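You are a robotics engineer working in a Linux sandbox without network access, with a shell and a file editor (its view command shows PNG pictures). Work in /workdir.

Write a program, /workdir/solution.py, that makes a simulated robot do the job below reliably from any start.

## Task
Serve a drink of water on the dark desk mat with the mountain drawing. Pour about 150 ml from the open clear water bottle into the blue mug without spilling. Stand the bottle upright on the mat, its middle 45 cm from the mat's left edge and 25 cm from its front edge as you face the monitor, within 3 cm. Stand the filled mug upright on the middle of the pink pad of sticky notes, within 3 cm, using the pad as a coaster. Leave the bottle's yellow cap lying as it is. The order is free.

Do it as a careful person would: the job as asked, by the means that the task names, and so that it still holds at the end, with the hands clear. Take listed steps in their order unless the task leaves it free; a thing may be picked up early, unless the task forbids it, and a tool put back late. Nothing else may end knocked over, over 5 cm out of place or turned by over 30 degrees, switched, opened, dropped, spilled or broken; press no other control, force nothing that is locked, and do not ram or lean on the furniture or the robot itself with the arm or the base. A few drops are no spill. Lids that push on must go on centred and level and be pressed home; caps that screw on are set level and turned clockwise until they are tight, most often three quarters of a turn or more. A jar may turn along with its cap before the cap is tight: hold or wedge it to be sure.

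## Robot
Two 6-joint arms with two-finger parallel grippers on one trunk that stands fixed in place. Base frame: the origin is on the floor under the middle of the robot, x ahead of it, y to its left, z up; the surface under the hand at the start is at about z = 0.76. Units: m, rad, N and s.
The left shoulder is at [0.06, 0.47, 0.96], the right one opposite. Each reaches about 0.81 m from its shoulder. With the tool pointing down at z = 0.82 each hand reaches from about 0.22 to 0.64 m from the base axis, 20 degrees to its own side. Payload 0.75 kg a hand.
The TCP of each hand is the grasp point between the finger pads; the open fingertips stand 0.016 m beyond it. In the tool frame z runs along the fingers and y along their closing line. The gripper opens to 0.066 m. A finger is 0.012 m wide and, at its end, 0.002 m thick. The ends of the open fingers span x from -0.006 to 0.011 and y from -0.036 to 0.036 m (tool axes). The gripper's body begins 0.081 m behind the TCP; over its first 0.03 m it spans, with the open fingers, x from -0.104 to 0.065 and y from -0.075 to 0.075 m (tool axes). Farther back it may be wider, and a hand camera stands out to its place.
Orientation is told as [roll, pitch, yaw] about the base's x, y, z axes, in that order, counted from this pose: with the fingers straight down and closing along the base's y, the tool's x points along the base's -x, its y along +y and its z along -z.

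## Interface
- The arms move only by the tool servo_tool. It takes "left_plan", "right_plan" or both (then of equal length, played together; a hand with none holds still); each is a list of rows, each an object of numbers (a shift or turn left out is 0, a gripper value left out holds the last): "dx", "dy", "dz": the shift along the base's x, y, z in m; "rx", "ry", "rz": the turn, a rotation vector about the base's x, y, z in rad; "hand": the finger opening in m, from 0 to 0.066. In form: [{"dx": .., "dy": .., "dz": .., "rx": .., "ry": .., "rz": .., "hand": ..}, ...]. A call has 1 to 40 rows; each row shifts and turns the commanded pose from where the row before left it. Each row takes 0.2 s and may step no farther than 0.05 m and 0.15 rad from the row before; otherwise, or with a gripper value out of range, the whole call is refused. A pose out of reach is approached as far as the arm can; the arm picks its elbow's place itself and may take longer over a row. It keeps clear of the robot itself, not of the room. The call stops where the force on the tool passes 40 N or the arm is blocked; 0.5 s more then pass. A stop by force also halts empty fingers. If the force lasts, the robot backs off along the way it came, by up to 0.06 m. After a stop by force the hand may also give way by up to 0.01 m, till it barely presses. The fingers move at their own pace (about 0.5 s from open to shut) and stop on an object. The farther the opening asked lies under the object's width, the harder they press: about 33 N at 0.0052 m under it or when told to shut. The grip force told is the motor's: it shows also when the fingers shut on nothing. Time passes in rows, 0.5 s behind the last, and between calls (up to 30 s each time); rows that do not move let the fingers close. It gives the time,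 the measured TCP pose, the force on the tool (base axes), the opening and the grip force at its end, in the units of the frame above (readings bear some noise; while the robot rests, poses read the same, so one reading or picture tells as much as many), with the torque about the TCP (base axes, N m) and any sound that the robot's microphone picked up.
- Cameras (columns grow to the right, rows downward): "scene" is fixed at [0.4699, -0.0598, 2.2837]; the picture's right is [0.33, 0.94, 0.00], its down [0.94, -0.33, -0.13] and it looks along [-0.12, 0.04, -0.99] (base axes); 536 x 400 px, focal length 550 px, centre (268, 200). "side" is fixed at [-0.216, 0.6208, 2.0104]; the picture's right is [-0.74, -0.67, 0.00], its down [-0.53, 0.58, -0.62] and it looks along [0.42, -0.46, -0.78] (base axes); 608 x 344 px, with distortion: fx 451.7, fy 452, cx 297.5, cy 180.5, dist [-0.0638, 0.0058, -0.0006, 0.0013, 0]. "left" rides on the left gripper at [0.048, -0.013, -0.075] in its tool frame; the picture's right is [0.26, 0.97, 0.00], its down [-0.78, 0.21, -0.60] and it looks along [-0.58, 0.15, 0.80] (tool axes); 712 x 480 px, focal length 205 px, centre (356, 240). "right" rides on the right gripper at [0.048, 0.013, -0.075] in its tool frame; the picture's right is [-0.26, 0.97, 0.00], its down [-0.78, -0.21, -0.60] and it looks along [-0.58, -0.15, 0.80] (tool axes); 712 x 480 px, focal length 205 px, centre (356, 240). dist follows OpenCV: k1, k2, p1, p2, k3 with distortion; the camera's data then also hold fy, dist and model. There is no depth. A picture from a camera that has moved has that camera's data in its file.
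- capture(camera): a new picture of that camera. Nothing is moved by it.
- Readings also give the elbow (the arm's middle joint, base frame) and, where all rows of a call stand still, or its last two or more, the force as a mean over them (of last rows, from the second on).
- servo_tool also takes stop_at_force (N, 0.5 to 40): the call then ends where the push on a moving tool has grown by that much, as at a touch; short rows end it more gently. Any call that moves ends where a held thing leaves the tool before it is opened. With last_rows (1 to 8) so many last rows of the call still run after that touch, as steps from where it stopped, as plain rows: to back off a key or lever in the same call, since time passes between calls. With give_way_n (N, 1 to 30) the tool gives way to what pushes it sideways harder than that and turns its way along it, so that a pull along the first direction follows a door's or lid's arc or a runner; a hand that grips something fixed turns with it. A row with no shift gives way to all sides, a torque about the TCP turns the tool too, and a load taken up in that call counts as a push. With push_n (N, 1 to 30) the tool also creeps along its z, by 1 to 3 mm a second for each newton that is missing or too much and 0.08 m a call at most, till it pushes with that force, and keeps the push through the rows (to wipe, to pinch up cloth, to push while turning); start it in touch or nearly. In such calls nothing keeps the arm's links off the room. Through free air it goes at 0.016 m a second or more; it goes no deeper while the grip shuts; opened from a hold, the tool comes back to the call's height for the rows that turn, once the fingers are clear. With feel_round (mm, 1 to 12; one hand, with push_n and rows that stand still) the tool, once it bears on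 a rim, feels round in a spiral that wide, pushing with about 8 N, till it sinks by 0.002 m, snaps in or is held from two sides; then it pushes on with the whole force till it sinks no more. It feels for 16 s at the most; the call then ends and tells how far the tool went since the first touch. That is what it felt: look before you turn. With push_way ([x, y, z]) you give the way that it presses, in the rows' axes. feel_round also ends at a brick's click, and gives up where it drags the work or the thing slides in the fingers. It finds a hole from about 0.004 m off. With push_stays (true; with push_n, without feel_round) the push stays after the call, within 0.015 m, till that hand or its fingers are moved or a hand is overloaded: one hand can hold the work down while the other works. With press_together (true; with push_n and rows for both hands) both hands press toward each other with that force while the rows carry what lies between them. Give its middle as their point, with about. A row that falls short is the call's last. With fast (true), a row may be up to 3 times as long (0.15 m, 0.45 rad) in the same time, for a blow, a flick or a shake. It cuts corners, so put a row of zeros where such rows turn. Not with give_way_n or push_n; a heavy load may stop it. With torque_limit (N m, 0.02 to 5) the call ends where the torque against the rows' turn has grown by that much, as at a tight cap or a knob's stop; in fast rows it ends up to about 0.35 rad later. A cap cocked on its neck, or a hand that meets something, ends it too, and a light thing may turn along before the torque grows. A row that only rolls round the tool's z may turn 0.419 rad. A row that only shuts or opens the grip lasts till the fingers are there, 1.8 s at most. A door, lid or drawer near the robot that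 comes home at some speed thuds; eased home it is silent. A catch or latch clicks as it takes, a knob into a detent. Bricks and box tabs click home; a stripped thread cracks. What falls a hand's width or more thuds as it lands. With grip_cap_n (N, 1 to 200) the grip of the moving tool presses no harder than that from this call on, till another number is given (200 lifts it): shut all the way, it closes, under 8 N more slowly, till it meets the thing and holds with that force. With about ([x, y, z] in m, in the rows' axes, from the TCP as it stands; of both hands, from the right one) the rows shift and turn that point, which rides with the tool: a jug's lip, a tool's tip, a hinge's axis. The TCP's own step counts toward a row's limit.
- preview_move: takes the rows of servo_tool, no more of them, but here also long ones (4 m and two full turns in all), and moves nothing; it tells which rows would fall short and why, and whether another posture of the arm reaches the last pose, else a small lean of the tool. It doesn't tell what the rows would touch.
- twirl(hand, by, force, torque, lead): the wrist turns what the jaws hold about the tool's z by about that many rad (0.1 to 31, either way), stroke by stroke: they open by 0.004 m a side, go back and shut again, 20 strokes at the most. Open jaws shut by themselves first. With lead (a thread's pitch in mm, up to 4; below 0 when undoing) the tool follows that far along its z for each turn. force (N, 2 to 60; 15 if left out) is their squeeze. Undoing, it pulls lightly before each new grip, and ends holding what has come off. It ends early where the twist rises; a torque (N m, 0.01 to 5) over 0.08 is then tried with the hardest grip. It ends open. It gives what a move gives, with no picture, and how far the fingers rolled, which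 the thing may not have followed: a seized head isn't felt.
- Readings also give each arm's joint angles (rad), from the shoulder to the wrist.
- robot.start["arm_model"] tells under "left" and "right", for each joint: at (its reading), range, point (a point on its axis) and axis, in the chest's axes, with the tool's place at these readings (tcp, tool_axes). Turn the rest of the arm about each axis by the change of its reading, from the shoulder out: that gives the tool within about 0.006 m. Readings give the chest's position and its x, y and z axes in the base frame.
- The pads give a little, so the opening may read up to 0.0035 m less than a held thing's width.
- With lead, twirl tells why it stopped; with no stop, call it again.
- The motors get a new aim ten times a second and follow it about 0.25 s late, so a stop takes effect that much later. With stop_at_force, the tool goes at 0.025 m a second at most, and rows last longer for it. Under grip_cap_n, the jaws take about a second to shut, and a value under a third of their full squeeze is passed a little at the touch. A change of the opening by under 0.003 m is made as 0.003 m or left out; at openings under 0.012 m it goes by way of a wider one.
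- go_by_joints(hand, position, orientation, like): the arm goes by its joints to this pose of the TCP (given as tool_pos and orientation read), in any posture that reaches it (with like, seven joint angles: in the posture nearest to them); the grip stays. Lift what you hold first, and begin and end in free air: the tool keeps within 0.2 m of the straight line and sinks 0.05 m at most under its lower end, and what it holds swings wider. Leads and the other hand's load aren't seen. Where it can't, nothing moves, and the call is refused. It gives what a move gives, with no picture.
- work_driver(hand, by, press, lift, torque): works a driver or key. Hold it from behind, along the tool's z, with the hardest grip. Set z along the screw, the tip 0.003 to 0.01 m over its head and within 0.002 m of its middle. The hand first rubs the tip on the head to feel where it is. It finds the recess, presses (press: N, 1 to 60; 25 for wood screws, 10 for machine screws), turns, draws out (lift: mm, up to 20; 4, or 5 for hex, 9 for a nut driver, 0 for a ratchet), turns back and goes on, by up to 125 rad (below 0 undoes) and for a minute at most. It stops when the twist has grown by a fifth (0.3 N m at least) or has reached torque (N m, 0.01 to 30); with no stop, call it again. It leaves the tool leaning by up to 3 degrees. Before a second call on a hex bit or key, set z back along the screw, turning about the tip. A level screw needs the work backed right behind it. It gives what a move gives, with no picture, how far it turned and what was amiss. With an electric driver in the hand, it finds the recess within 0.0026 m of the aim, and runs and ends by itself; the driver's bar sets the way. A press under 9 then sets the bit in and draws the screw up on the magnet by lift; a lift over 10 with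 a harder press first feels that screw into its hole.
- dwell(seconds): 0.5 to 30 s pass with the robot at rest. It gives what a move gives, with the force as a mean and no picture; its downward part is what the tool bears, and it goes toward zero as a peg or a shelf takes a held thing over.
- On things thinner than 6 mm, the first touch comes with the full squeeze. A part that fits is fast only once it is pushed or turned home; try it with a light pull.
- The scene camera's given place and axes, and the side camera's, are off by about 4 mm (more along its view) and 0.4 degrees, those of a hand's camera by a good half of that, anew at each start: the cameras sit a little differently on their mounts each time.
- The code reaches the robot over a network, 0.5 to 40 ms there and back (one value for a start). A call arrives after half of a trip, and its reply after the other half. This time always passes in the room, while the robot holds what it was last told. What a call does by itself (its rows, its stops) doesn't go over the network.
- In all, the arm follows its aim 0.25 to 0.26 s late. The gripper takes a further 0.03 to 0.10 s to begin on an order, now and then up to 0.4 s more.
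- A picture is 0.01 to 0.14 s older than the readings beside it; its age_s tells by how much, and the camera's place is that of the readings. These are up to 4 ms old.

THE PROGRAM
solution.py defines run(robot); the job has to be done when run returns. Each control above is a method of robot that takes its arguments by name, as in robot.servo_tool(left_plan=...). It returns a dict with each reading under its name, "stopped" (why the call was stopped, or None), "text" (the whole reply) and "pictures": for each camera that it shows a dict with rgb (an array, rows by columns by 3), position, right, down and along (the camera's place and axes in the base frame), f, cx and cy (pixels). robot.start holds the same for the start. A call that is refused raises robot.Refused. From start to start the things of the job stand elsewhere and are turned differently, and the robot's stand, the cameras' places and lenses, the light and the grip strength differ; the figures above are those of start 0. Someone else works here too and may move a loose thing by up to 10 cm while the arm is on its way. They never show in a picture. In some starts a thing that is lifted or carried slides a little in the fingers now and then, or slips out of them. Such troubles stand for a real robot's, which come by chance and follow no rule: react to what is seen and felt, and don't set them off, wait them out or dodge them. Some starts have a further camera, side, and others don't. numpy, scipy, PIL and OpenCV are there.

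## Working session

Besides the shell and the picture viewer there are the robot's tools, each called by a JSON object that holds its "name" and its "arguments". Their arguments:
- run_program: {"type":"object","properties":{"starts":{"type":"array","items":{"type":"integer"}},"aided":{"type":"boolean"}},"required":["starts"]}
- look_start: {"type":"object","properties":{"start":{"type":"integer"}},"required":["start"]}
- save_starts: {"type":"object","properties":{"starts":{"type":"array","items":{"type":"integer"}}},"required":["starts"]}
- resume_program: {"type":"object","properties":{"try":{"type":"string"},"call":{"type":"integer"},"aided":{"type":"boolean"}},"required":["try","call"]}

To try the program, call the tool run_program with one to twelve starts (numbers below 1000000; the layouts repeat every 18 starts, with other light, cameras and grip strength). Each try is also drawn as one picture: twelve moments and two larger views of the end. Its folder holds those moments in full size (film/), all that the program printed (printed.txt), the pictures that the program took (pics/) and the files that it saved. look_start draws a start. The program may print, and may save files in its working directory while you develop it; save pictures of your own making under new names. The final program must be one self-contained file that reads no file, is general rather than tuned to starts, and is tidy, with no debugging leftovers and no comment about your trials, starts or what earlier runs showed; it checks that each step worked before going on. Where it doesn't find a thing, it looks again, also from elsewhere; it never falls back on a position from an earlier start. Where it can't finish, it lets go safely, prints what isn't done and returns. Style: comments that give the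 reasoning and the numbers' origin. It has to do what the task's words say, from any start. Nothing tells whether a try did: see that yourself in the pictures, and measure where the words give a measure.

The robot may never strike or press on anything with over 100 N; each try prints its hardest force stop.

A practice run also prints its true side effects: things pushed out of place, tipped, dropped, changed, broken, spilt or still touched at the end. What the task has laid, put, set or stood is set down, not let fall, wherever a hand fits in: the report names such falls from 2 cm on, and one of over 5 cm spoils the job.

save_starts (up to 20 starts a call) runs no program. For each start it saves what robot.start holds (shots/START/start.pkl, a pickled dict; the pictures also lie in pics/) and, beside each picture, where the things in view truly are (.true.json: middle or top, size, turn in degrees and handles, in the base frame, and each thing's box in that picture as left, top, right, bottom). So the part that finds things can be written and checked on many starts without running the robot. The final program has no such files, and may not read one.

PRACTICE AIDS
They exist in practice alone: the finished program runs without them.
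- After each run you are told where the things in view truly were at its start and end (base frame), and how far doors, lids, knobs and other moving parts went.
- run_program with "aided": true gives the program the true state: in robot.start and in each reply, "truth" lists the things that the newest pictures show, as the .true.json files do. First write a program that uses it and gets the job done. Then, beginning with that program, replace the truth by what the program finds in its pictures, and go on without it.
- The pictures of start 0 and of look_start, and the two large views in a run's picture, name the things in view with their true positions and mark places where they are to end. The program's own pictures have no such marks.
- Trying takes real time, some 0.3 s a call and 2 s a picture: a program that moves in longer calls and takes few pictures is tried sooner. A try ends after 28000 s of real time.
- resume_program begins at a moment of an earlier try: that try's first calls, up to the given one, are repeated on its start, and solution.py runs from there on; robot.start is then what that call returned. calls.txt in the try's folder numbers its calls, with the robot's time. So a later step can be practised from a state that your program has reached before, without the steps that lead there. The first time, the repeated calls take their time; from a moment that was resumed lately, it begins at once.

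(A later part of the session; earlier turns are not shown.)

```bash
cd /workdir; sed -n 1,300p src/p3_job.py
```

```text
# ---------------------------------------------------------------------------------------------
# An arm
# ---------------------------------------------------------------------------------------------
class Setback(Exception):
    """Something is not as planned. The job goes on from a fresh look at the desk."""


# Paces, in m for each row of 0.2 s. A turn counts as the way of a point at LEVER from its axis.
BRISK, STEADY, GENTLE = 0.03, 0.014, 0.008
LEVER = 0.25

# Friction lets each joint trail its command by about this angle, in the way that it last moved.
SLACK = np.array([0.002, 0.016, 0.007, 0.005, 0.005, 0.005])

# What the opening reads on the 64 mm bottle, which gives, and on the mug's 5 mm wall.
HELD_WIDTH = {"bottle": (0.048, 0.064), "mug": (0.002, 0.009)}

# Resting places: beside the mat, out of the overhead camera's way and higher than the bottle.
REST = {("left", BENT_DOWN): stance_of((0.24, 0.55, 1.06), deg(-30), deg(90)),
        ("right", BENT_DOWN): stance_of((0.24, -0.55, 1.06), deg(10), deg(90)),
        ("right", BENT_UP): stance_of((0.37, -0.61, 1.06), deg(-24), deg(0))}


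class Arm:
    """One arm with its camera. Its true pose is that of the joints as read plus offsets, which
    each look at the mat renews; they change less from pose to pose than the tool's error does."""

    def __init__(self, robot, hand):
        self.robot, self.hand = robot, hand
        self.offsets, self.slack, self.lead = np.zeros(6), SLACK, np.zeros(6)
        self.grip = None
        self.note(robot.start)
        self.camera = self.in_tool_frame(robot.start["pictures"][hand])

    def note(self, reply):
        self.reply = reply
        self.width = reply[self.hand + "_gripper_width"]
        self.wrist = BENT_DOWN if reply[self.hand + "_joint angles"][5] > 0 else BENT_UP
        axes = Rotation.from_euler("xyz", reply[self.hand + "_orientation"]).as_matrix() @ TOOL_DOWN
        self.joints = joints_of(self.hand, self.wrist, np.array(reply[self.hand + "_tool_pos"]), axes)
        if self.grip is not None:
            low, high = HELD_WIDTH[self.grip.name]
            if not low < self.width < high:
                name, self.grip = self.grip.name, None
                raise Setback(f"the {name} is not in the {self.hand} hand")
        if reply["stopped"]:
            raise Setback(f"the {self.hand} arm was stopped: {reply['stopped']}")

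    @property
    def pose(self):
        return pose_from_joints(self.hand, self.joints + self.offsets)

    @property
    def stance(self):
        pos, axes = self.pose
        azimuth, roll, pitch = Rotation.from_matrix(axes @ TOOL_AHEAD.T).as_euler("ZXY")
        return stance_of(pos, azimuth, pitch, -roll)

    @property
    def load(self):
        """The foot and axis of what the hand holds."""
        return self.grip.thing(self.pose)

    def picture(self):
        return self.robot.capture(camera=self.hand)["pictures"][self.hand]

    def in_tool_frame(self, picture):
        view, (pos, axes) = View(picture), pose_from_joints(self.hand, self.joints)
        return view.placed(axes.T @ (view.pos - pos), axes.T @ view.axes)

    def find_camera(self):
        """Correct the camera's place on the hand, from two pictures of the open fingers."""
        error = mount_error([self.camera, self.in_tool_frame(self.picture())])
        self.camera = self.camera.moved(error, np.eye(3))

    def view(self):
        pos, axes = self.pose
        return View(self.picture()).placed(pos + axes @ self.camera.pos, axes @ self.camera.axes)

    def look(self, mat):
        """A view, located on the mat if enough of that shows. The readings are up to 8 degrees
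        off; once corrected, they drift by less than 3."""
        view = self.view()
        for span in (3, 8) if self.offsets.any() else (8,):
            located = mat.locate(view, span)
            if located is not None:
                axes = located.axes @ self.camera.axes.T
                true = joints_of(self.hand, self.wrist, located.pos - axes @ self.camera.pos, axes)
                self.offsets = wrap(true - self.joints)
                return located
        return view

    def send(self, rows):
        for first in range(0, len(rows), 40):
            self.note(self.robot.servo_tool(**{self.hand + "_plan": rows[first:first + 40]}))

    def set_opening(self, opening):
        if abs(self.width - opening) > 0.003:
            self.send([{"hand": opening}])

    def follow(self, pos, axes):
        """Play a row for each pose. The command leads each joint by its slack; the lead builds
        up over the first few millimetres, so that a tiny correction does not overshoot."""
        way = joints_of(self.hand, self.wrist, pos, axes) - self.offsets
        way = np.unwrap(np.vstack([self.joints, way]), axis=0)
        leads = [self.lead]
        for step in np.diff(way, axis=0):
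            leads.append(np.clip(leads[-1] + 3 * step, -self.slack, self.slack))
        pos, axes = pose_from_joints(self.hand, way + leads)
        rows = []
        for shift, rotation in zip(np.diff(pos, axis=0), map(turn_between, axes, axes[1:])):
            parts = 1 + int(max(np.linalg.norm(shift) / 0.048, np.linalg.norm(rotation) / 0.145))
            values = (np.r_[shift, rotation] / parts).tolist()
            rows += [dict(zip(("dx", "dy", "dz", "rx", "ry", "rz"), values))] * parts
        self.lead = leads[-1]
        self.send(rows)
        return way[-1] - way[0], wrap(self.joints - way[0]), leads[-1] - leads[0]

    def learn_slack(self, asked, moved, added):
        """After a short move in free air: a joint that has moved is at the end of its slack,
        and where it turned back, it misses its aim by twice the error of that slack."""
        went = (np.abs(moved) > 0.001) & (moved * asked > 0)
        turned_back = went & (np.abs(added) > self.slack)
        self.slack = np.clip(self.slack + turned_back * 0.4 * (asked - moved) * np.sign(asked), 0.1 * SLACK, 2 * SLACK)
        self.lead = np.where(went, np.sign(asked) * self.slack, np.clip(self.lead, -0.7 * self.slack, 0.7 * self.slack))

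    def move(self, stances, pace):
        """From where the hand is, through these stances, at an even pace."""
        pos, axes = (np.concatenate([now[None], then])
                     for now, then in zip(self.pose, pose_of(np.atleast_2d(stances))))
        turns = Rotation.from_matrix(axes)
        steps = np.maximum(np.linalg.norm(np.diff(pos, axis=0), axis=1),
                           LEVER * (turns[1:] * turns[:-1].inv()).magnitude())
        along = np.r_[0, np.cumsum(steps + 1e-9)]
        at = np.linspace(0, along[-1], 2 + int(along[-1] / pace))[1:]
        outcome = self.follow(np.stack([np.interp(at, along, part) for part in pos.T], -1),
                              Slerp(along, turns)(at).as_matrix())
        if along[-1] < 0.04:  # over a longer way the arm's sag changes too
            self.learn_slack(*outcome)

    def settle(self, stance, pace):
        """Move there and make up what the soft joints leave over: to 1 mm along the closing
        line, 3 mm across it, and a degree."""
        pos, axes = pose_of(stance)
        for _ in range(4):
            self.move(stance, pace)
            off, turned = axes.T @ (self.pose[0] - pos), turn_between(axes, self.pose[1])
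            if np.all(np.abs(off) < (0.003, 0.001, 0.003)) and np.linalg.norm(turned) < deg(1):
                return
        if np.linalg.norm(off) > 0.012:
            raise Setback(f"the {self.hand} hand does not get to its place")

    def change_posture(self, wrist):
        """Bend the wrist the other way; only for an empty hand at its resting place."""
        pos, axes = pose_of(REST[self.hand, wrist])
        like = list(self.reply[self.hand + "_joint angles"][:4]) + [0.0, float(wrist), 0.0]
        orientation = Rotation.from_matrix(axes @ TOOL_DOWN.T).as_euler("xyz")
        self.note(self.robot.go_by_joints(hand=self.hand, position=pos.tolist(),
                                          orientation=orientation.tolist(), like=like))
        if self.wrist != wrist:
            raise Setback(f"the {self.hand} wrist has not changed its posture")

    def take(self, name, thing):
        """Shut the fingers on a thing that stands there; the opening tells if they have it."""
        self.send([{"hand": 0.0}])
        self.grip = Grip.seen(name, thing, self.pose)
        self.note(self.reply)

    def lower_and_release(self, floor):
        """Lower the load until it stands at about this height. Friction hides the touch from
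        the force reading, so it is told by the hand staying behind its command."""
        stalls = 0
        for _ in range(14):
            pos, axes = self.pose
            self.follow((pos - 0.004 * UP)[None], axes[None])
            stalls = stalls + 1 if pos[2] - self.pose[0][2] < 0.0015 else 0
            if stalls >= (2 if self.load[0][2] < floor + 0.005 else 4):
                break
        name, self.grip = self.grip.name, None
        self.set_opening(MUG_OPENING if name == "mug" else WIDE_OPEN)


# ---------------------------------------------------------------------------------------------
# The job
# ---------------------------------------------------------------------------------------------
MOVED = 0.015    # a thing that shows this far from its place has been moved; fits are good to 5 mm
ENOUGH_ML = 138  # below this the drink is topped up
ROUNDS = 14      # the longest plan takes four; the rest are for setbacks


class Job:
    def __init__(self, robot):
        self.robot = robot
        self.arms = {hand: Arm(robot, hand) for hand in SHOULDER}
        self.left, self.right = self.arms["left"], self.arms["right"]
        self.desk = self.mat = None
        self.height_error = 0.0
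        self.poured, self.mug_carried = 0.0, False
        self.dry_tilt = FIRST_TILT  # a tilt at which the bottle is known not to run yet

    # Seeing ----------------------------------------------------------------------------------
    def overhead(self):
        view = View(self.robot.capture(camera="scene")["pictures"]["scene"])
        return view.moved(self.height_error * UP, np.eye(3))

    def map_desk(self):
        """Clear the overhead camera's view, find the mat and locate both hands on it."""
        for arm in self.arms.values():
            arm.move(REST[arm.hand, BENT_DOWN], BRISK)
            arm.set_opening(WIDE_OPEN)
        view = self.overhead()
        found = find_mat(view) or find_mat(View(self.robot.start["pictures"]["scene"]))
        if found is None:
            raise Setback("the desk mat is not to be seen")
        middle, yaw, self.height_error = found
        self.mat = MatMap(view.moved(self.height_error * UP, np.eye(3)), middle)
        # The robot faces the monitor, so the mat's front edge is at -x and its left at +y.
        goal = (middle + (BOTTLE_FROM_FRONT - MAT_HALF[0]) * heading(yaw)
                + (MAT_HALF[1] - BOTTLE_FROM_LEFT) * heading(yaw + np.pi / 2))
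        self.desk = Desk(middle, goal)
        for arm in self.arms.values():
            arm.find_camera()
            arm.look(self.mat)

    def spot(self, view, name):
        """Where a thing stands, if it shows clearly anywhere on the mat. Each limit is about
        two thirds of the least that the thing scores in full view."""
        desk, half = self.desk, MAT_HALF + 0.03
        if name != "mug":
            finder, limit = {"pad": (find_pad, 0.4), "cap": (find_cap, 0.6), "bottle": (find_bottle, 0.11)}[name]
            foot, quality = finder(view, desk.middle, half)
            return foot if quality > limit else None
        foot, quality = find_mug(view, desk.middle, half, 0.0)
        if quality < 0.35:
            return None
        foot, quality = fit_rim(view, foot)
        if desk.footing(foot)[2] > MAT_Z:
            foot, quality = fit_rim(view, find_mug(view, foot, 0.03, PAD_H)[0])
        return foot if quality > 0.3 else None

    def views_from_elsewhere(self):
        """The overhead view, then as many more as are asked for, from the hands above the mat."""
        yield self.overhead()
        yield self.overhead()
        for arm, side in ((self.left, 1), (self.right, -1)):
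            self.take_posture(arm, BENT_DOWN)
            for out in (0.25, 0.05):
                y = np.clip(self.desk.middle[1] + side * out, *sorted([-0.05 * side, 0.4 * side]))
                arm.move(stance_of((0.3, y, 1.08), deg(-20 * side), deg(90)), BRISK)
                yield arm.look(self.mat)
            arm.move(REST[arm.hand, BENT_DOWN], BRISK)

    def survey(self):
        """Find everything anew, with both hands at rest."""
        desk, missing = self.desk, ["pad", "mug", "bottle"]
        for count, view in enumerate(self.views_from_elsewhere()):
            if count == 0:
                desk.cap = self.spot(view, "cap")
            for name in list(missing):
                if (foot := self.spot(view, name)) is not None:
                    setattr(desk, name, foot)
                    missing.remove(name)
                    if name == "mug":
                        desk.handle = find_handle(view, foot)
            # The mug hides a pad that it stands on.
            if "pad" in missing and "mug" not in missing and desk.footing(desk.mug)[2] > MAT_Z:
                missing.remove("pad")
            if not missing:
                break
        for arm in self.arms.values():
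            self.park(arm)
        if missing:
            raise Setback(f"no upright {' or '.join(missing)} is to be seen")

    def keep_track(self):
        """Note what has been moved since; a thing that an arm hides is taken to have stayed."""
        view = self.overhead()
        held = [arm.grip.name for arm in self.arms.values() if arm.grip is not None]
        for name in ("pad", "cap", "mug", "bottle"):
            foot, known = None if name in held else self.spot(view, name), getattr(self.desk, name)
            if foot is not None and (known is None or level_distance(foot, known) > MOVED):
                print(f"The {name} now stands at {foot[:2].round(3)}.")
                setattr(self.desk, name, foot)
                if name == "mug":
                    self.desk.handle = find_handle(view, foot)

    def confirm_mug(self, view, expected):
        """Measure the mug in a hand's view; it has to stand where the plan has it."""
        foot, _ = find_mug(view, expected, 0.03, expected[2] - MAT_Z)
        foot, quality = fit_rim(view, foot)
        if quality < 0.3 or level_distance(foot, expected) > MOVED:
            raise Setback("the mug is not where it was")
        self.desk.mug = foot

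    def check_load(self, arm):
        """See how the load sits in the fingers now: it sags there, and it may have slid."""
        name = arm.grip.name
        if name == "mug":
```

```bash
cd /workdir; sed -n 300,600p src/p3_job.py; cat dev/trace.py; cat dev/show.sh; cat dev/common.py
```

```text
        if name == "mug":
            thing, quality = fit_held_mug(arm.look(self.mat), arm.load)
            if quality > 0.12:
                arm.grip = Grip.seen(name, thing, arm.pose)
            return
        view, (foot, axis) = arm.view(), arm.load
        thing, quality = max((fit_label(view, (foot - slid * axis, axis), 0.004, 0.06)
                              for slid in (0.0, 0.012)), key=lambda fit: fit[1])
        # The label is short and close, so its tilt is good to 5 degrees only.
        label_shift = thing[0] - foot + 0.09 * (thing[1] - axis)
        if quality > 0.25 and thing[1] @ axis < np.cos(deg(7)):
            arm.grip = Grip.seen(name, thing, arm.pose)
        elif quality > 0.25 and np.linalg.norm(label_shift) > 0.004:
            arm.grip = Grip.seen(name, (foot + label_shift, axis), arm.pose)

    # Getting about ---------------------------------------------------------------------------
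    def route(self, arm, goal):
        """A way round the things and the other arm. A load stays level, at its height."""
        other = self.left if arm is self.right else self.right
        others = arm_balls(other.hand, other.joints + other.offsets, other.width)
        ends = np.array([arm.stance, goal])
        straight = bearing(ends[:, :3] - SHOULDER[arm.hand])
        ends[:, 3] = straight + wrap(ends[:, 3] - straight)
        spread = (0.04, 0.04, 0.05, 0.15, 0.1, 0) if arm.grip is None else (0.05, 0.05, 0, 0.2, 0, 0)
        room_at = lambda stances: self.desk.room(arm.hand, arm.wrist, stances, arm.width, arm.grip, others=others)
        return plan_route(room_at, ends[0], ends[1], spread)

    def travel(self, arm, goal):
        """Go there. A long way has a halt 15 cm before its end, to look at what lies ahead."""
        pace = BRISK if arm.grip is None else STEADY
        for halting in (True, False):
            way = self.route(arm, goal)
            if way is None:
                raise Setback(f"there is no way for the {arm.hand} hand")
            to_go = np.linalg.norm(way[:, :3] - goal[:3], axis=1)
            if not halting or to_go[0] < 0.22:
                return arm.move(way[1:], pace)
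            arm.move(way[1:np.argmax(to_go < 0.15)], pace)
            self.keep_track()
            if arm.grip is None:
                arm.look(self.mat)

    def withdraw(self, arm):
        """Take the empty fingers straight off what they were at: back from the bottle, else up."""
        stance = arm.stance
        if arm.wrist == BENT_UP and level_distance(stance[:3], self.desk.bottle) < 0.06:
            arm.set_opening(WIDE_OPEN)
            arm.move(shifted(stance, -0.07 * heading(stance[3])), GENTLE)
        elif arm.wrist == BENT_DOWN and stance[2] < MAT_Z + 0.15:
            arm.set_opening(max(arm.width, MUG_OPENING))
            arm.move(np.r_[stance[:2], MAT_Z + 0.17, stance[3:]], STEADY)

    def park(self, arm):
        rest = REST[arm.hand, arm.wrist]
        if np.linalg.norm(arm.pose[0] - rest[:3]) > 0.04:
            self.withdraw(arm)
            way = self.route(arm, rest)
            if way is None:  # straight up first; at the resting height nothing stands in the way
                arm.move(np.r_[arm.stance[:2], rest[2], arm.stance[3:]], GENTLE)
            arm.move(rest if way is None else way[1:], BRISK)

    def take_posture(self, arm, wrist):
        if arm.wrist != wrist:
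            self.park(arm)
            arm.change_posture(wrist)

    def clear_hands(self):
        """Stand a load on the nearest free place, and bring both hands to rest."""
        for arm in (self.right, self.left):
            if arm.grip is not None:
                self.put_aside(arm)
            self.park(arm)

    # Picking up and setting down -------------------------------------------------------------
    def lift(self, arm):
        """Lift the load clear and hold it upright."""
        foot, azimuth = arm.load[0] + CARRY_HEIGHT * UP, arm.stance[3]
        arm.move(shifted(arm.stance, CARRY_HEIGHT * UP), GENTLE)
        self.check_load(arm)
        arm.move(arm.grip.stance(foot, azimuth), GENTLE)

    def set_down(self, arm, foot, azimuth):
        """Stand the load on this foot, from just above it, and take the hand off it."""
        name = arm.grip.name
        arm.settle(arm.grip.stance(foot + 0.009 * UP, azimuth), GENTLE)
        setattr(self.desk, name, foot)
        arm.lower_and_release(foot[2])
        self.withdraw(arm)

    def setting_azimuth(self, arm, foot):
        """An azimuth at which the load can be stood here and the hand taken off, or None."""
        if arm.grip.name == "bottle":
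            return plan_bottle_azimuth(self.desk, foot, arm.grip)
        azimuths, _, room = mug_room(self.desk, arm.hand, arm.grip, foot)
        twist = wrap(azimuths - arm.stance[3])
        best = best_of(np.minimum(room, handle_room(self.desk, foot, self.desk.handle + twist)), 0.004 * np.abs(twist))
        return best and azimuths[best[0]]

    def put_aside(self, arm):
        self.keep_track()
        self.check_load(arm)
        name, here = arm.grip.name, arm.load[0]
        spots = self.desk.free_spots(("mug", "handle") if name == "mug" else ("bottle",))
        spots = list(spots[np.argsort(level_distance(spots, here))])
        for foot in [self.desk.goal] * (name == "bottle") + spots:
            azimuth = self.setting_azimuth(arm, foot)
            way = None if azimuth is None else self.route(arm, arm.grip.stance(foot + CARRY_HEIGHT * UP, azimuth))
            if way is not None:
                arm.move(way[1:], STEADY)
                return self.set_down(arm, foot, azimuth)
        self.set_down(arm, self.desk.footing(here), arm.stance[3])

    def carry_mug(self, plan):
        desk, arm = self.desk, self.arms[plan.hand]
        start, to_pad = desk.mug, level_distance(plan.target, desk.pad) < PLACED
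        over = lambda height: plan.grip.stance(desk.mug + height * UP, plan.taking)
        self.take_posture(arm, BENT_DOWN)
        arm.set_opening(MUG_OPENING)
        self.travel(arm, over(0.09))
        for height in (0.035, 0.0):  # at 35 mm the fingertips are level with the rim
            self.confirm_mug(arm.look(self.mat), start)
            arm.settle(over(height), STEADY)
        arm.take("mug", (desk.mug, UP))
        self.lift(arm)

        self.keep_track()
        foot = pad_target(desk, plan.handle) if to_pad else plan.target
        self.travel(arm, arm.grip.stance(foot + CARRY_HEIGHT * UP, plan.setting))
        desk.handle = plan.handle
        self.keep_track()
        self.check_load(arm)
        if to_pad and level_distance(foot, desk.pad) > MOVED:
            raise Setback("the pad is not where it was")
        self.set_down(arm, foot, plan.setting)
        self.mug_carried = True

    def take_bottle(self):
        desk, arm = self.desk, self.right
        start, azimuth = desk.bottle, plan_bottle_azimuth(desk, desk.bottle)
        if azimuth is None:
            raise Setback("there is no room to take the bottle")
        self.take_posture(arm, BENT_UP)
        arm.set_opening(WIDE_OPEN)
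        self.travel(arm, bottle_approach(BOTTLE_GRIP, start, azimuth, 0.14))
        for back, spread in ((0.07, 0.008), (0.035, 0.005), (0.0, 0.003)):
            (foot, _), quality = fit_label(arm.look(self.mat), (desk.bottle, UP), (spread, spread, 0.003), 0.0)
            if quality < 0.25 or level_distance(foot, start) > 1.5 * MOVED:
                raise Setback("the bottle is not where it was")
            desk.bottle = np.r_[foot[:2], MAT_Z]
            arm.settle(bottle_approach(BOTTLE_GRIP, desk.bottle, azimuth, back), STEADY if back else GENTLE)
        arm.take("bottle", (desk.bottle, UP))
        self.lift(arm)

    def stand_bottle(self):
        desk, arm = self.desk, self.right
        self.keep_track()
        azimuth = self.setting_azimuth(arm, desk.goal)
        if azimuth is None:
            raise Setback("the bottle's place is not free")
        self.travel(arm, arm.grip.stance(desk.goal + CARRY_HEIGHT * UP, azimuth))
        self.check_load(arm)
        self.set_down(arm, desk.goal, azimuth)

    # Pouring ---------------------------------------------------------------------------------
    def watch(self):
        """Look into the mug with the left hand. Corrects where the mug and the bottle's mouth
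        are, and returns the millilitres, or None while no water line shows."""
        view, arm = self.left.view(), self.right
        foot, quality = fit_rim(view, self.desk.mug)
        if quality < 0.25:
            raise Setback("the mug is not where it was")
        self.desk.mug, (bottle, axis) = foot, arm.load
        if axis[2] < np.cos(deg(50)):
            (seen, _), quality = fit_ring(view, (bottle, axis))
            if quality > 0.2:  # half of the correction each time averages the noise out
                arm.grip = Grip.seen("bottle", ((bottle + seen) / 2, axis), arm.pose)
        return water_in_mug(view, foot)

    def pour(self, azimuth):
        """Tilt in small steps until the drink is in the mug, and bring the bottle upright.
        Each degree lets out up to 20 ml, over several seconds, so the tilt is only raised
        while the flow is less than would bring the rest in 4 s."""
        arm, tilt, levels = self.right, 0.0, []

        def tilt_to(new, pace=STEADY):
            nonlocal tilt
            tilts, tilt = np.linspace(tilt, new, 2 + int(abs(new - tilt) / deg(4)))[1:], new
            arm.move(pouring_stance(arm.grip, self.desk.mug, azimuth, tilts), pace)

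        try:
            tilt_to(FIRST_TILT)
            self.watch()
            tilt_to(self.dry_tilt)
            while tilt < LAST_TILT:
                ml, step = self.watch(), deg(1.5)
                if ml is not None:
                    levels.append((arm.reply["t"], ml))
                    (then, before), now = levels[-3:][0], arm.reply["t"]
                    rate = (ml - before) / (now - then) if now > then else 10.0
                    self.poured = ml
                    # What runs while the bottle tilts back, and half of the wait for a new look.
                    if ml + 1.3 * max(rate, 0) >= DRINK_ML:
                        break
                    step = deg(0.7) * (rate < np.clip((DRINK_ML - ml) / 4, 4, 15))
                elif tilt > deg(92):  # a level bottle has given all but 150 ml, seen or not
                    raise Setback("no water shows in the mug")
                tilt_to(tilt + step)
            self.dry_tilt = max(tilt - deg(4), FIRST_TILT)
            tilt_to(tilt - deg(14), BRISK)
        finally:
            if arm.grip is not None:
                tilt_to(0.0)

    def serve(self, azimuth, watching):
        desk, start = self.desk, self.desk.mug
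        self.left.set_opening(WIDE_OPEN)
        self.travel(self.left, watching)
        self.confirm_mug(self.left.look(self.mat), start)
        self.take_bottle()
        self.keep_track()
        self.confirm_mug(self.left.look(self.mat), start)
        self.travel(self.right, pouring_stance(self.right.grip, desk.mug, azimuth, np.zeros(())))
        for _ in range(3):
            self.check_load(self.right)
            self.pour(azimuth)
            self.poured = self.watch() or self.poured
            print(f"The mug holds {self.poured:.0f} ml.")
            if self.poured >= ENOUGH_ML:
                break
        self.stand_bottle()

    # The order of things ---------------------------------------------------------------------
    def undone(self):
        """What is left to do, by the last survey."""
        desk = self.desk or Desk(None, None)
        placed = lambda foot, aim: foot is not None and aim is not None and level_distance(foot, aim) < PLACED
        return [what for what, done in (("pour the drink", self.poured >= ENOUGH_ML),
                                        ("stand the bottle on its place", placed(desk.bottle, desk.goal)),
                                        ("stand the mug on the pad", placed(desk.mug, desk.pad))) if not done]

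    def next_step(self):
        desk = self.desk
        if self.poured < ENOUGH_ML:
            # Once the mug has been carried to a place for pouring, any fair plan there will do.
            pour = plan_pour(desk)
            carry = None if pour and self.mug_carried else plan_before_pour(desk)
            if pour and carry is None:
                return self.serve(*pour[:2])
        elif level_distance(desk.bottle, desk.goal) > PLACED and plan_bottle_azimuth(desk, desk.goal) is not None:
            self.take_bottle()
            return self.stand_bottle()
        else:
            carry = plan_mug_to_pad(desk)
        if carry is None:
            raise Setback("there is no room for the next step")
        self.carry_mug(carry)

    def run(self):
        for rounds_left in reversed(range(ROUNDS)):
            try:
                if self.desk is None:
                    self.map_desk()
                self.clear_hands()
                self.survey()
                if not self.undone():
                    return print("Done: the drink is served.")
                if rounds_left > 1:  # the last rounds only clear the hands
                    self.next_step()
            except (Setback, self.robot.Refused) as setback:
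                print(f"Setback: {setback}.")
        print("Not done:", "; ".join(self.undone()) or "the final check")


def run(robot):
    Job(robot).run()


# ======== development wrapper (not part of the final file) ========
import time as _time, pickle as _pickle, traceback as _tb, builtins as _b
np.set_printoptions(precision=1, suppress=True, linewidth=220)
_OUT = None; _LOG = []; _S = dict(t=0.0, n=0, cpu=0.0)
def _w(*a):
    _OUT.write(f"[{_S['n']:3d} {_S['t']:6.1f}] " + ' '.join(str(x) for x in a) + '\n'); _OUT.flush()
def print(*a):
    _b.print(f"[{_S['n']}]", *a); _w('PRINT', *a)
def _mm(v): return np.round(np.asarray(v, float) * 1000, 1)
def _dg(v): return np.round(np.degrees(v), 1)
class _Robot:
    def __init__(s, r): s.r = r; s.start = r.start; s.Refused = r.Refused; s.truth = None
    def __getattr__(s, name):
        def call(**kw):
            t0 = _time.time(); r = getattr(s.r, name)(**kw); _S['n'] += 1
            _S['wall_' + name] = _S.get('wall_' + name, 0) + _time.time() - t0
            if 't' in r: _S['t'] = r['t']
            if r.get('truth'): s.truth = r['truth']
            if name == 'capture':
                _S['pic'] = (_S['n'], kw['camera'], r['pictures'][kw['camera']])
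                tr = {t['name']: (_mm(t['centre']).tolist(), t.get('tilt')) for t in r.get('truth') or [] if t['name'] in ('mug', 'water bottle', 'sticky notes') and 'centre' in t}
                if tr: _w('  truth', tr)
            else:
                extra = [l for l in r['text'].split('\n') if not l.startswith(('left', 'right', 'chest', 't:', 'stops so'))]
                if extra or r['stopped']: _w('  TEXT', extra, r['stopped'])
                _LOG.append(dict(kind=name, n=_S['n'], kw=kw, r={k: v for k, v in r.items() if k not in ('pictures', 'truth', 'text')}))
            return r
        return call
def _wrap(owner, name, show, before=False):
    f = owner[name] if isinstance(owner, dict) else getattr(owner, name)
    def g(*a, **k):
        if before: _w(name, show(a, None))
        t0 = _time.process_time(); r = f(*a, **k); dt = _time.process_time() - t0
        if not before:
            try: _w(' ', name, show(a, r), f'({dt:.1f}s)' if dt > 0.25 else '')
            except Exception as e: _w(' ', name, 'show failed', repr(e))
        return r
    if isinstance(owner, dict): owner[name] = g
    else: setattr(owner, name, g)
def _keep(kind, view, **kw):
    _LOG.append(dict(kind=kind, n=_S['pic'][0], cam=_S['pic'][1], pos=view.pos, axes=view.axes, **kw)); return ''
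def _err(a, r):
    arm = a[0]; pos, axes = pose_of(np.atleast_2d(a[1])[-1]); p, R = arm.pose
    return f"{arm.hand} to {_mm(pos)} err(tool) {_mm(axes.T @ (p - pos))} rot {_dg(axes.T @ turn_between(axes, R))} w {arm.width:.4f} F {arm.reply[arm.hand + '_contact_force']} sl {_mm(arm.slack).round()}"
_G = globals()
_wrap(Arm, 'move', _err)
_wrap(Arm, 'look', lambda a, r: f"{a[0].hand} offs {_dg(a[0].offsets)} q {_dg(a[0].joints)}")
_wrap(Arm, 'find_camera', lambda a, r: f"{a[0].hand} {_mm(a[0].camera.pos)}")
_wrap(Arm, 'take', lambda a, r: f"{a[0].hand} width {a[0].width} foot(tool) {_mm(a[0].grip.foot)}")
_wrap(Arm, 'set_opening', lambda a, r: f"{a[0].hand} width {a[0].width} at {_mm(a[0].pose[0])}")
_wrap(Arm, 'follow', lambda a, r: _LOG.append(dict(kind='follow', n=_S['n'], hand=a[0].hand, want=joints_of(a[0].hand, a[0].wrist, a[1], a[2]) - a[0].offsets, got=a[0].joints, slack=a[0].slack.copy(), outcome=r)) or (f"load {_mm(a[0].load[0])} tilt {_dg(np.arccos(a[0].load[1][2]))}" if a[0].grip else ''))
_wrap(MatMap, 'locate', lambda a, r: f"span {a[2]} " + ('FAILED' if r is None else f"{_mm(r.pos - a[1].pos)} {_dg(turn_between(a[1].axes, r.axes))}"))
_wrap(_G, 'find_mat', lambda a, r: r and f"{_mm(r[0])} {_dg(r[1])} {_mm(r[2])}")
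for _n in ('find_pad', 'find_cap', 'find_bottle', 'find_mug'):
    _wrap(_G, _n, lambda a, r: f"{_mm(r[0])} q {r[1]:.2f}")
_wrap(_G, 'fit_rim', lambda a, r: f"{_mm(r[0])} q {r[1]:.2f}" + _keep('rim', a[0], start=a[1], fit=r))
_wrap(_G, 'find_handle', lambda a, r: _dg(r))
for _n in ('fit_label', 'fit_ring', 'fit_held_mug'):
    _wrap(_G, _n, lambda a, r, _n=_n: f"foot {_mm(r[0][0])} d {_mm(r[0][0] - a[1][0])} dtilt {_dg(np.cross(a[1][1], r[0][1]))} q {r[1]:.2f}" + _keep(_n, a[0], start=a[1], fit=r))
_wrap(_G, 'water_in_mug', lambda a, r: f"{r}" + _keep('water', a[0], start=a[1], fit=r))
_wrap(_G, 'plan_route', lambda a, r: 'NONE' if r is None else f"room {_mm(a[0](r)[[0, -1]])} min {_mm(a[0](r).min())} len {_mm(np.linalg.norm(np.diff(r[:, :3], axis=0), axis=1).sum())}")
_wrap(Job, 'carry_mug', lambda a, r: f"{a[1].hand} pitch {_dg(a[1].grip.stance(np.zeros(3), 0.)[4])} side {np.sign(a[1].grip.foot[1])} az {_dg(a[1].taking)}->{_dg(a[1].setting)} to {_mm(a[1].target)} merit {_mm(a[1].merit)}", True)
_wrap(Job, 'serve', lambda a, r: f"az {_dg(a[1])} watch {_mm(a[2][:3])} {_dg(a[2][3:])}", True)
for _n in ('survey', 'take_bottle', 'stand_bottle', 'pour', 'put_aside', 'lift', 'set_down', 'park', 'keep_track', 'travel'):
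    _wrap(Job, _n, lambda a, r: '-----', True)
def run(robot):
    global _OUT
    _OUT = open('out.txt', 'w'); t0 = _time.time(); r = _Robot(robot); job = None
    try:
        job = Job(r); job.run()
        d = job.desk; _b.print('bottle-goal', _mm(d.bottle - d.goal), 'mug-pad', _mm(d.mug - d.pad))
    except Exception:
        _w(_tb.format_exc()); raise
    finally:
        _w('wall', _time.time() - t0, 'cpu', _time.process_time(), {k: round(v) for k, v in _S.items() if k.startswith('wall')})
        _pickle.dump(_LOG, open('log.pkl', 'wb'))
#!/bin/sh
# show.sh run from to : condensed log
grep -v -E "\]   follow +$|find_cap|-----$|set_opening" $1/out.txt | awk -v a=$2 -v b=$3 '{n=substr($0,2,3)+0; if(n>=a&&n<=b)print}' | sed -E "s/'water bottle'/B/; s/'mug'/M/; s/, 'sticky notes'.*//; s/ F \[[^]]*\]//; s/\.0([],])/\1/g; s/ +/ /g" | cut -c1-170
import pickle, json, glob, numpy as np, cv2
from scipy.spatial.transform import Rotation as Rot
def load(st): return pickle.load(open(f'/workdir/shots/{st}/start.pkl','rb'))
def truth(st):
    T={}
    for f in glob.glob(f'/workdir/shots/{st}/pics/*.true.json'):
        for t in json.load(open(f))['things']:
            if 'centre' in t: T[t['name']]=t
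    return T
def pic(path):
    p=json.load(open(path.replace('.png','.json'))); p={k:(np.array(v) if isinstance(v,list) else v) for k,v in p.items()}
    p['rgb']=np.ascontiguousarray(cv2.imread(path)[:,:,::-1]); return p
def sheet(ims,cols,out,rgb=True):
    ims=list(ims)
    while len(ims)%cols: ims.append(np.zeros_like(ims[0]))
    im=np.vstack([np.hstack(ims[i:i+cols]) for i in range(0,len(ims),cols)])
    cv2.imwrite(out,im[:,:,::-1] if rgb and im.ndim==3 else im)
def runlog(run):
    """log entries, and pictures by call number"""
    d=glob.glob(f'/workdir/runs/{run}*')[0]; L=pickle.load(open(d+'/log.pkl','rb'))
    ns=[int(l.split()[0]) for l in open(d+'/calls.txt') if 'capture' in l]
    fs=sorted(f for f in glob.glob(d+'/pics/*.png') if not f.split('/')[-1].startswith('000'))
    assert len(ns)==len(fs),(len(ns),len(fs))
    return d,L,dict(zip(ns,fs))
```

```bash
cd /workdir; cat dev/mock.py; cat dev/c1.py; ls runs/006_start3 runs/006_start3/pics | head -120
```

```text
"""Logic test: ideal arms, vision stubbed by the truth."""
from common import *
import lib as L, sys, time, io, contextlib
from lib import *
np.set_printoptions(precision=3,suppress=True,linewidth=200)
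class FakeView:
    def __init__(s,p): s.pos=np.array(p['position']); s.axes=np.eye(3)
    def placed(s,*a): return s
    def moved(s,*a): return s
class FakeMap:
    def __init__(s,*a): pass
    def locate(s,v,span): return None
class World:
    class Refused(Exception): pass
    def __init__(s,st,rng=None,move=None,slip=None):
        T=truth(st); T.setdefault('desk mat',dict(centre=[0.411,0.045,0])); f=lambda n:np.r_[T[n]['centre'][:2],MAT_Z]; mid=f('desk mat')
        s.d=Desk(mid,mid+[0.051,-0.001,0],f('sticky notes'),mid+[-0.061,-0.226,0],f('water bottle'),f('mug')-[0,0.018,0],np.pi/2)
        S=load(st); s.pose={h:[np.array(S[h+'_tool_pos']),Rot.from_euler('xyz',S[h+'_orientation']).as_matrix()@TOOL_DOWN] for h in SHOULDER}
        s.wrist={h:1 for h in SHOULDER}; s.w={h:.066 for h in SHOULDER}; s.held={h:None for h in SHOULDER}; s.t=0; s.ml=0; s.fill=rng.uniform(260,480) if rng else 355
        s.axis=dict(mug=UP,bottle=UP); s.calls=0; s.pics=0; s.min=(1,''); s.jm=1; s.move=move; s.rng=rng; s.slip=slip; s.steps=[]
        s.cmd=dict(s.pose); s.fr={h:SLACK*rng.uniform(.2,1.8,6) for h in SHOULDER}; s.start=s.reply(); s.start['pictures']={c:dict(position=[0,0,0]) for c in('left','right','scene')}
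    def reply(s):
        r=dict(stopped=None,t=s.t)
        for h in SHOULDER:
            p,R=s.pose[h]; r[h+'_tool_pos']=p.tolist(); r[h+'_orientation']=Rot.from_matrix(R@TOOL_DOWN.T).as_euler('xyz').tolist(); r[h+'_gripper_width']=s.w[h]; r[h+'_joint angles']=[0,0,0,0,0,s.wrist[h],0]
        return r
    def capture(s,camera): s.pics+=1; s.tick(.4); return dict(pictures={camera:dict(position=[0,0,0])})
    def go_by_joints(s,hand,position,orientation,like):
        s.pose[hand]=[np.array(position),Rot.from_euler('xyz',orientation).as_matrix()@TOOL_DOWN]; s.wrist[hand]=int(like[5]); s.cmd[hand]=s.pose[hand]; s.tick(3); return s.reply()
    def tick(s,dt):
        s.t+=dt; tilt=np.degrees(np.arccos(np.clip(s.axis['bottle'][2],-1,1)))
        keep=np.interp(tilt,[0,55,70,80,90,100],[600,520,450,355,150,10]); ex=s.fill-s.ml-keep
        if ex>0: s.ml+=min(ex,dt*0.06*ex**1.4)
    def nudge(s,name):
        for _ in range(200):
            a=s.rng.uniform(0,7); new=getattr(s.d,name)+heading(a)*s.rng.uniform(.04,.1); new[2]=MAT_Z
            r=dict(mug=.04,bottle=.033,pad=.05)[name]; b=[np.r_[new+UP*z,r] for z in ((0.01,) if name=='pad' else (0.01,.05,.09) if name=='mug' else (.01,.1,.18))]
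            if name=='mug': b.append(np.r_[s.d.handle_post(new+.05*UP,s.d.handle),.02])
            b=np.array(b); arms=np.vstack([arm_balls(h,joints_of(h,s.wrist[h],*s.pose[h]),.066) for h in SHOULDER])
            if s.d.gap(b,(name,'mat')+(('handle',) if name=='mug' else ()))>0.015 and np.all(np.abs(new-s.d.middle)[:2]<MAT_HALF-r) and gap_between(b,arms)>.02:
                setattr(s.d,name,new); print(f'   ## moved {name} to {new[:2]} at {s.t:.0f}'); return
    def servo_tool(s,**kw):
        (k,rows),=kw.items(); h=k[:-5]; s.calls+=1; assert 1<=len(rows)<=40
        for r in rows:
            d=np.array([r.get(k,0) for k in('dx','dy','dz')]); w=np.array([r.get(k,0) for k in('rx','ry','rz')]); assert np.linalg.norm(d)<=.05 and np.linalg.norm(w)<=.15
            s.cmd[h]=[s.cmd[h][0]+d,turn(w)@s.cmd[h][1]]; qc=joints_of(h,s.wrist[h],*s.cmd[h]); q=joints_of(h,s.wrist[h],*s.pose[h]); s.pose[h]=list(pose_from_joints(h,qc+np.clip(wrap(q-qc),-s.fr[h],s.fr[h]))); p,R=s.pose[h]
            if s.held[h]:
                g,hd=s.held[h]; f,a=g.thing((p,R)); fl=s.d.footing(f)[2] if g.name=='mug' else MAT_Z
                if f[2]<fl: s.pose[h][0]=p+(fl-f[2])*UP; f[2]=fl
                setattr(s.d,g.name,f); s.axis[g.name]=a
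                if g.name=='mug': s.d.handle=bearing(R@hd)
                if s.slip and s.slip[0]==g.name and f[2]>fl+.01 and a[2]>.99:
                    s.slip[1]-=1
                    if s.slip[1]<0: s.slip=None; s.held[h]=None; s.w[h]=0.; f[2]=fl; s.axis[g.name]=UP; print(f'   ## slipped {g.name}'); r=s.reply(); r['stopped']='left the tool'; return r
            if 'hand' in r:
                s.w[h]=r['hand']
                if r['hand']==0:
                    for n,wd,ok in(('mug',.004,abs(level_distance(p,s.d.mug)-.037)<.012),('bottle',.056,level_distance(p,s.d.bottle)<.01)):
                        if ok: s.held[h]=(Grip.seen(n,(getattr(s.d,n),UP),(p,R)),R.T@heading(s.d.handle)); s.w[h]=wd; s.steps.append(h[0]+n[0])
                else: s.held[h]=None
            q=joints_of(h,s.wrist[h],*s.pose[h]); s.jm=min(s.jm,joint_margin(q)) if s.t>12 else s.jm
            near=[n for n,rr in(('mug',.09),('bottle',.075)) if level_distance(p,getattr(s.d,n))<rr or (s.held[h] and s.held[h][0].name==n)]
            if s.axis['bottle'][2]<.99: near+=['bottle']
            o='left' if h=='right' else 'right'; b=arm_balls(h,q,s.w[h]); gap=min(s.d.gap(b,tuple(near)+(('handle',) if 'mug' in near else ())),gap_between(b,arm_balls(o,joints_of(o,s.wrist[o],*s.pose[o]),s.w[o])))
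            if s.held[h]: gap=min(gap,s.d.gap(placed_balls(s.held[h][0].balls,p,R),('mat','pad',s.held[h][0].name,'handle' if s.held[h][0].name=='mug' else '')))
            if s.t>12: s.min=min(s.min,(round(float(gap),3),f'{h}@{s.t:.0f}'))
            s.tick(.2)
            if s.move and not any(x and x[0].name==s.move[0] for x in s.held.values()) and level_distance(p,getattr(s.d,s.move[0]))<s.move[1] and s.t>12 and not (s.move[0]=='pad' and level_distance(s.d.mug,s.d.pad)<.06): s.nudge(s.move[0]); s.move=None
        s.tick(.5); return s.reply()
def install(w):
    L.View=FakeView; L.MatMap=FakeMap; L.find_mat=lambda v:(w.d.middle,0.,0.); L.mount_error=lambda v:np.zeros(3)
    def finder(n):
        def f(v,c,half,base=0):
            p=getattr(w.d,n)
            if n=='pad' and level_distance(w.d.mug,p)<.03: return c,0.
            return (np.r_[p[:2],MAT_Z+base],.9) if np.all(np.abs(p-c)[:2]<=half) else (c,0.)
        return f
    L.find_pad,L.find_cap,L.find_bottle,L.find_mug=map(finder,('pad','cap','bottle','mug'))
    L.fit_rim=lambda v,f,*a:(np.r_[w.d.mug[:2],f[2]],.8) if level_distance(f,w.d.mug)<.01 else (f,0.)
    L.find_handle=lambda v,f:w.d.handle
    L.fit_label=lambda v,b,*a:((w.d.bottle,w.axis['bottle']),.6) if np.linalg.norm(b[0]-w.d.bottle)<.02 else (b,0.)
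    L.fit_ring=L.fit_label; L.fit_held_mug=lambda v,m:((w.d.mug,w.axis['mug']),.3)
    L.water_in_mug=lambda v,f:w.ml if w.ml>30 else None
def one(st,quiet=False,**kw):
    w=World(st,**kw); install(w); t=time.time(); out=io.StringIO()
    with contextlib.redirect_stdout(out): L.run(w)
    ok='Done' in out.getvalue()
    if not quiet or not ok or w.min[0]<.005: print('    '+out.getvalue().replace('\n',' | ')[:400])
    print(st,'OK ' if ok else 'BAD',' '.join(w.steps),f'ml {w.ml:.0f} fill {w.fill:.0f} t {w.t:.0f} calls {w.calls} pics {w.pics} gap {w.min} jm {w.jm:.2f} cpu {time.time()-t:.0f}',flush=True)
    return ok
if __name__=='__main__':
    mode=sys.argv[1]; seed=int(sys.argv[2]); sts=list(map(int,sys.argv[3:])) or range(18)
    for st in sts:
        rng=np.random.default_rng(st+100*seed)
        if mode=='plain': one(st,True,rng=rng)
        elif mode=='slip': one(st,True,rng=rng,slip=[['mug','bottle'][rng.integers(2)],rng.integers(0,25)])
        else: one(st,True,rng=rng,move=(mode,rng.uniform(.12,.35)))
from common import *
from lib import *
import sys,re
np.set_printoptions(precision=1,suppress=True,linewidth=200)
def cam_of(d):
    m=[l for l in open(d+'/out.txt') if 'find_camera right' in l][0]; pos=np.array(list(map(float,re.findall(r'-?\d+\.\d*',m.split('right')[1])[:3])))/1000
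    s=pic(d+'/pics/000_right.png'); ax=np.array([[-0.26,0.97,0],[-0.78,-0.21,-0.60],[-0.58,-0.15,0.80]]).T
    return pos
for run in sys.argv[1:]:
    d,L,P=runlog(run); cp=cam_of(d); seen=set(); last=None
    for e in L:
        if e['kind']=='servo_tool' and 'right_plan' in e['kw']: last=e['r']
        if e['kind']=='fit_label' and e['n'] not in seen:
            seen.add(e['n']); v=View(pic(P[e['n']])); R=Rot.from_euler('xyz',last['right_orientation']).as_matrix()@TOOL_DOWN; ca=R.T@v.axes
            T=e['axes']@ca.T; p=e['pos']-T@cp; (f,u),q=e['fit']
            c=f+0.09*u; print(run,e['n'],last['right_gripper_width'],'centre(tool)',T.T@(c-p)*1000,'axis',np.degrees(T.T@u),round(q,2))
runs/006_start3:
calls.txt
film
film.png
log.pkl
out.txt
pics
printed.txt
solution.py

runs/006_start3/pics:
000_left.json
000_left.png
000_right.json
000_right.png
000_scene.json
000_scene.png
000_side.json
000_side.png
004_scene.json
004_scene.png
005_left.json
005_left.png
006_left.json
006_left.png
007_right.json
007_right.png
008_right.json
008_right.png
009_scene.json
009_scene.png
012_scene.json
012_scene.png
013_left.json
013_left.png
015_left.json
015_left.png
017_left.json
017_left.png
023_left.json
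023_left.png
026_scene.json
026_scene.png
028_scene.json
028_scene.png
030_scene.json
030_scene.png
031_left.json
031_left.png
042_scene.json
042_scene.png
046_scene.json
046_scene.png
047_left.json
047_left.png
049_left.json
049_left.png
053_scene.json
053_scene.png
054_right.json
054_right.png
056_right.json
056_right.png
058_right.json
058_right.png
062_right.json
062_right.png
067_right.json
067_right.png
069_scene.json
069_scene.png
070_left.json
070_left.png
072_right.json
072_right.png
076_left.json
076_left.png
078_left.json
078_left.png
080_left.json
080_left.png
082_left.json
082_left.png
084_left.json
084_left.png
086_left.json
086_left.png
089_left.json
089_left.png
091_left.json
091_left.png
093_left.json
093_left.png
095_left.json
095_left.png
097_left.json
097_left.png
099_left.json
099_left.png
102_left.json
102_left.png
104_left.json
104_left.png
106_left.json
106_left.png
108_left.json
108_left.png
110_left.json
110_left.png
112_left.json
112_left.png
115_left.json
115_left.png
117_left.json
117_left.png
119_left.json
119_left.png
121_left.json
121_left.png
123_left.json
```

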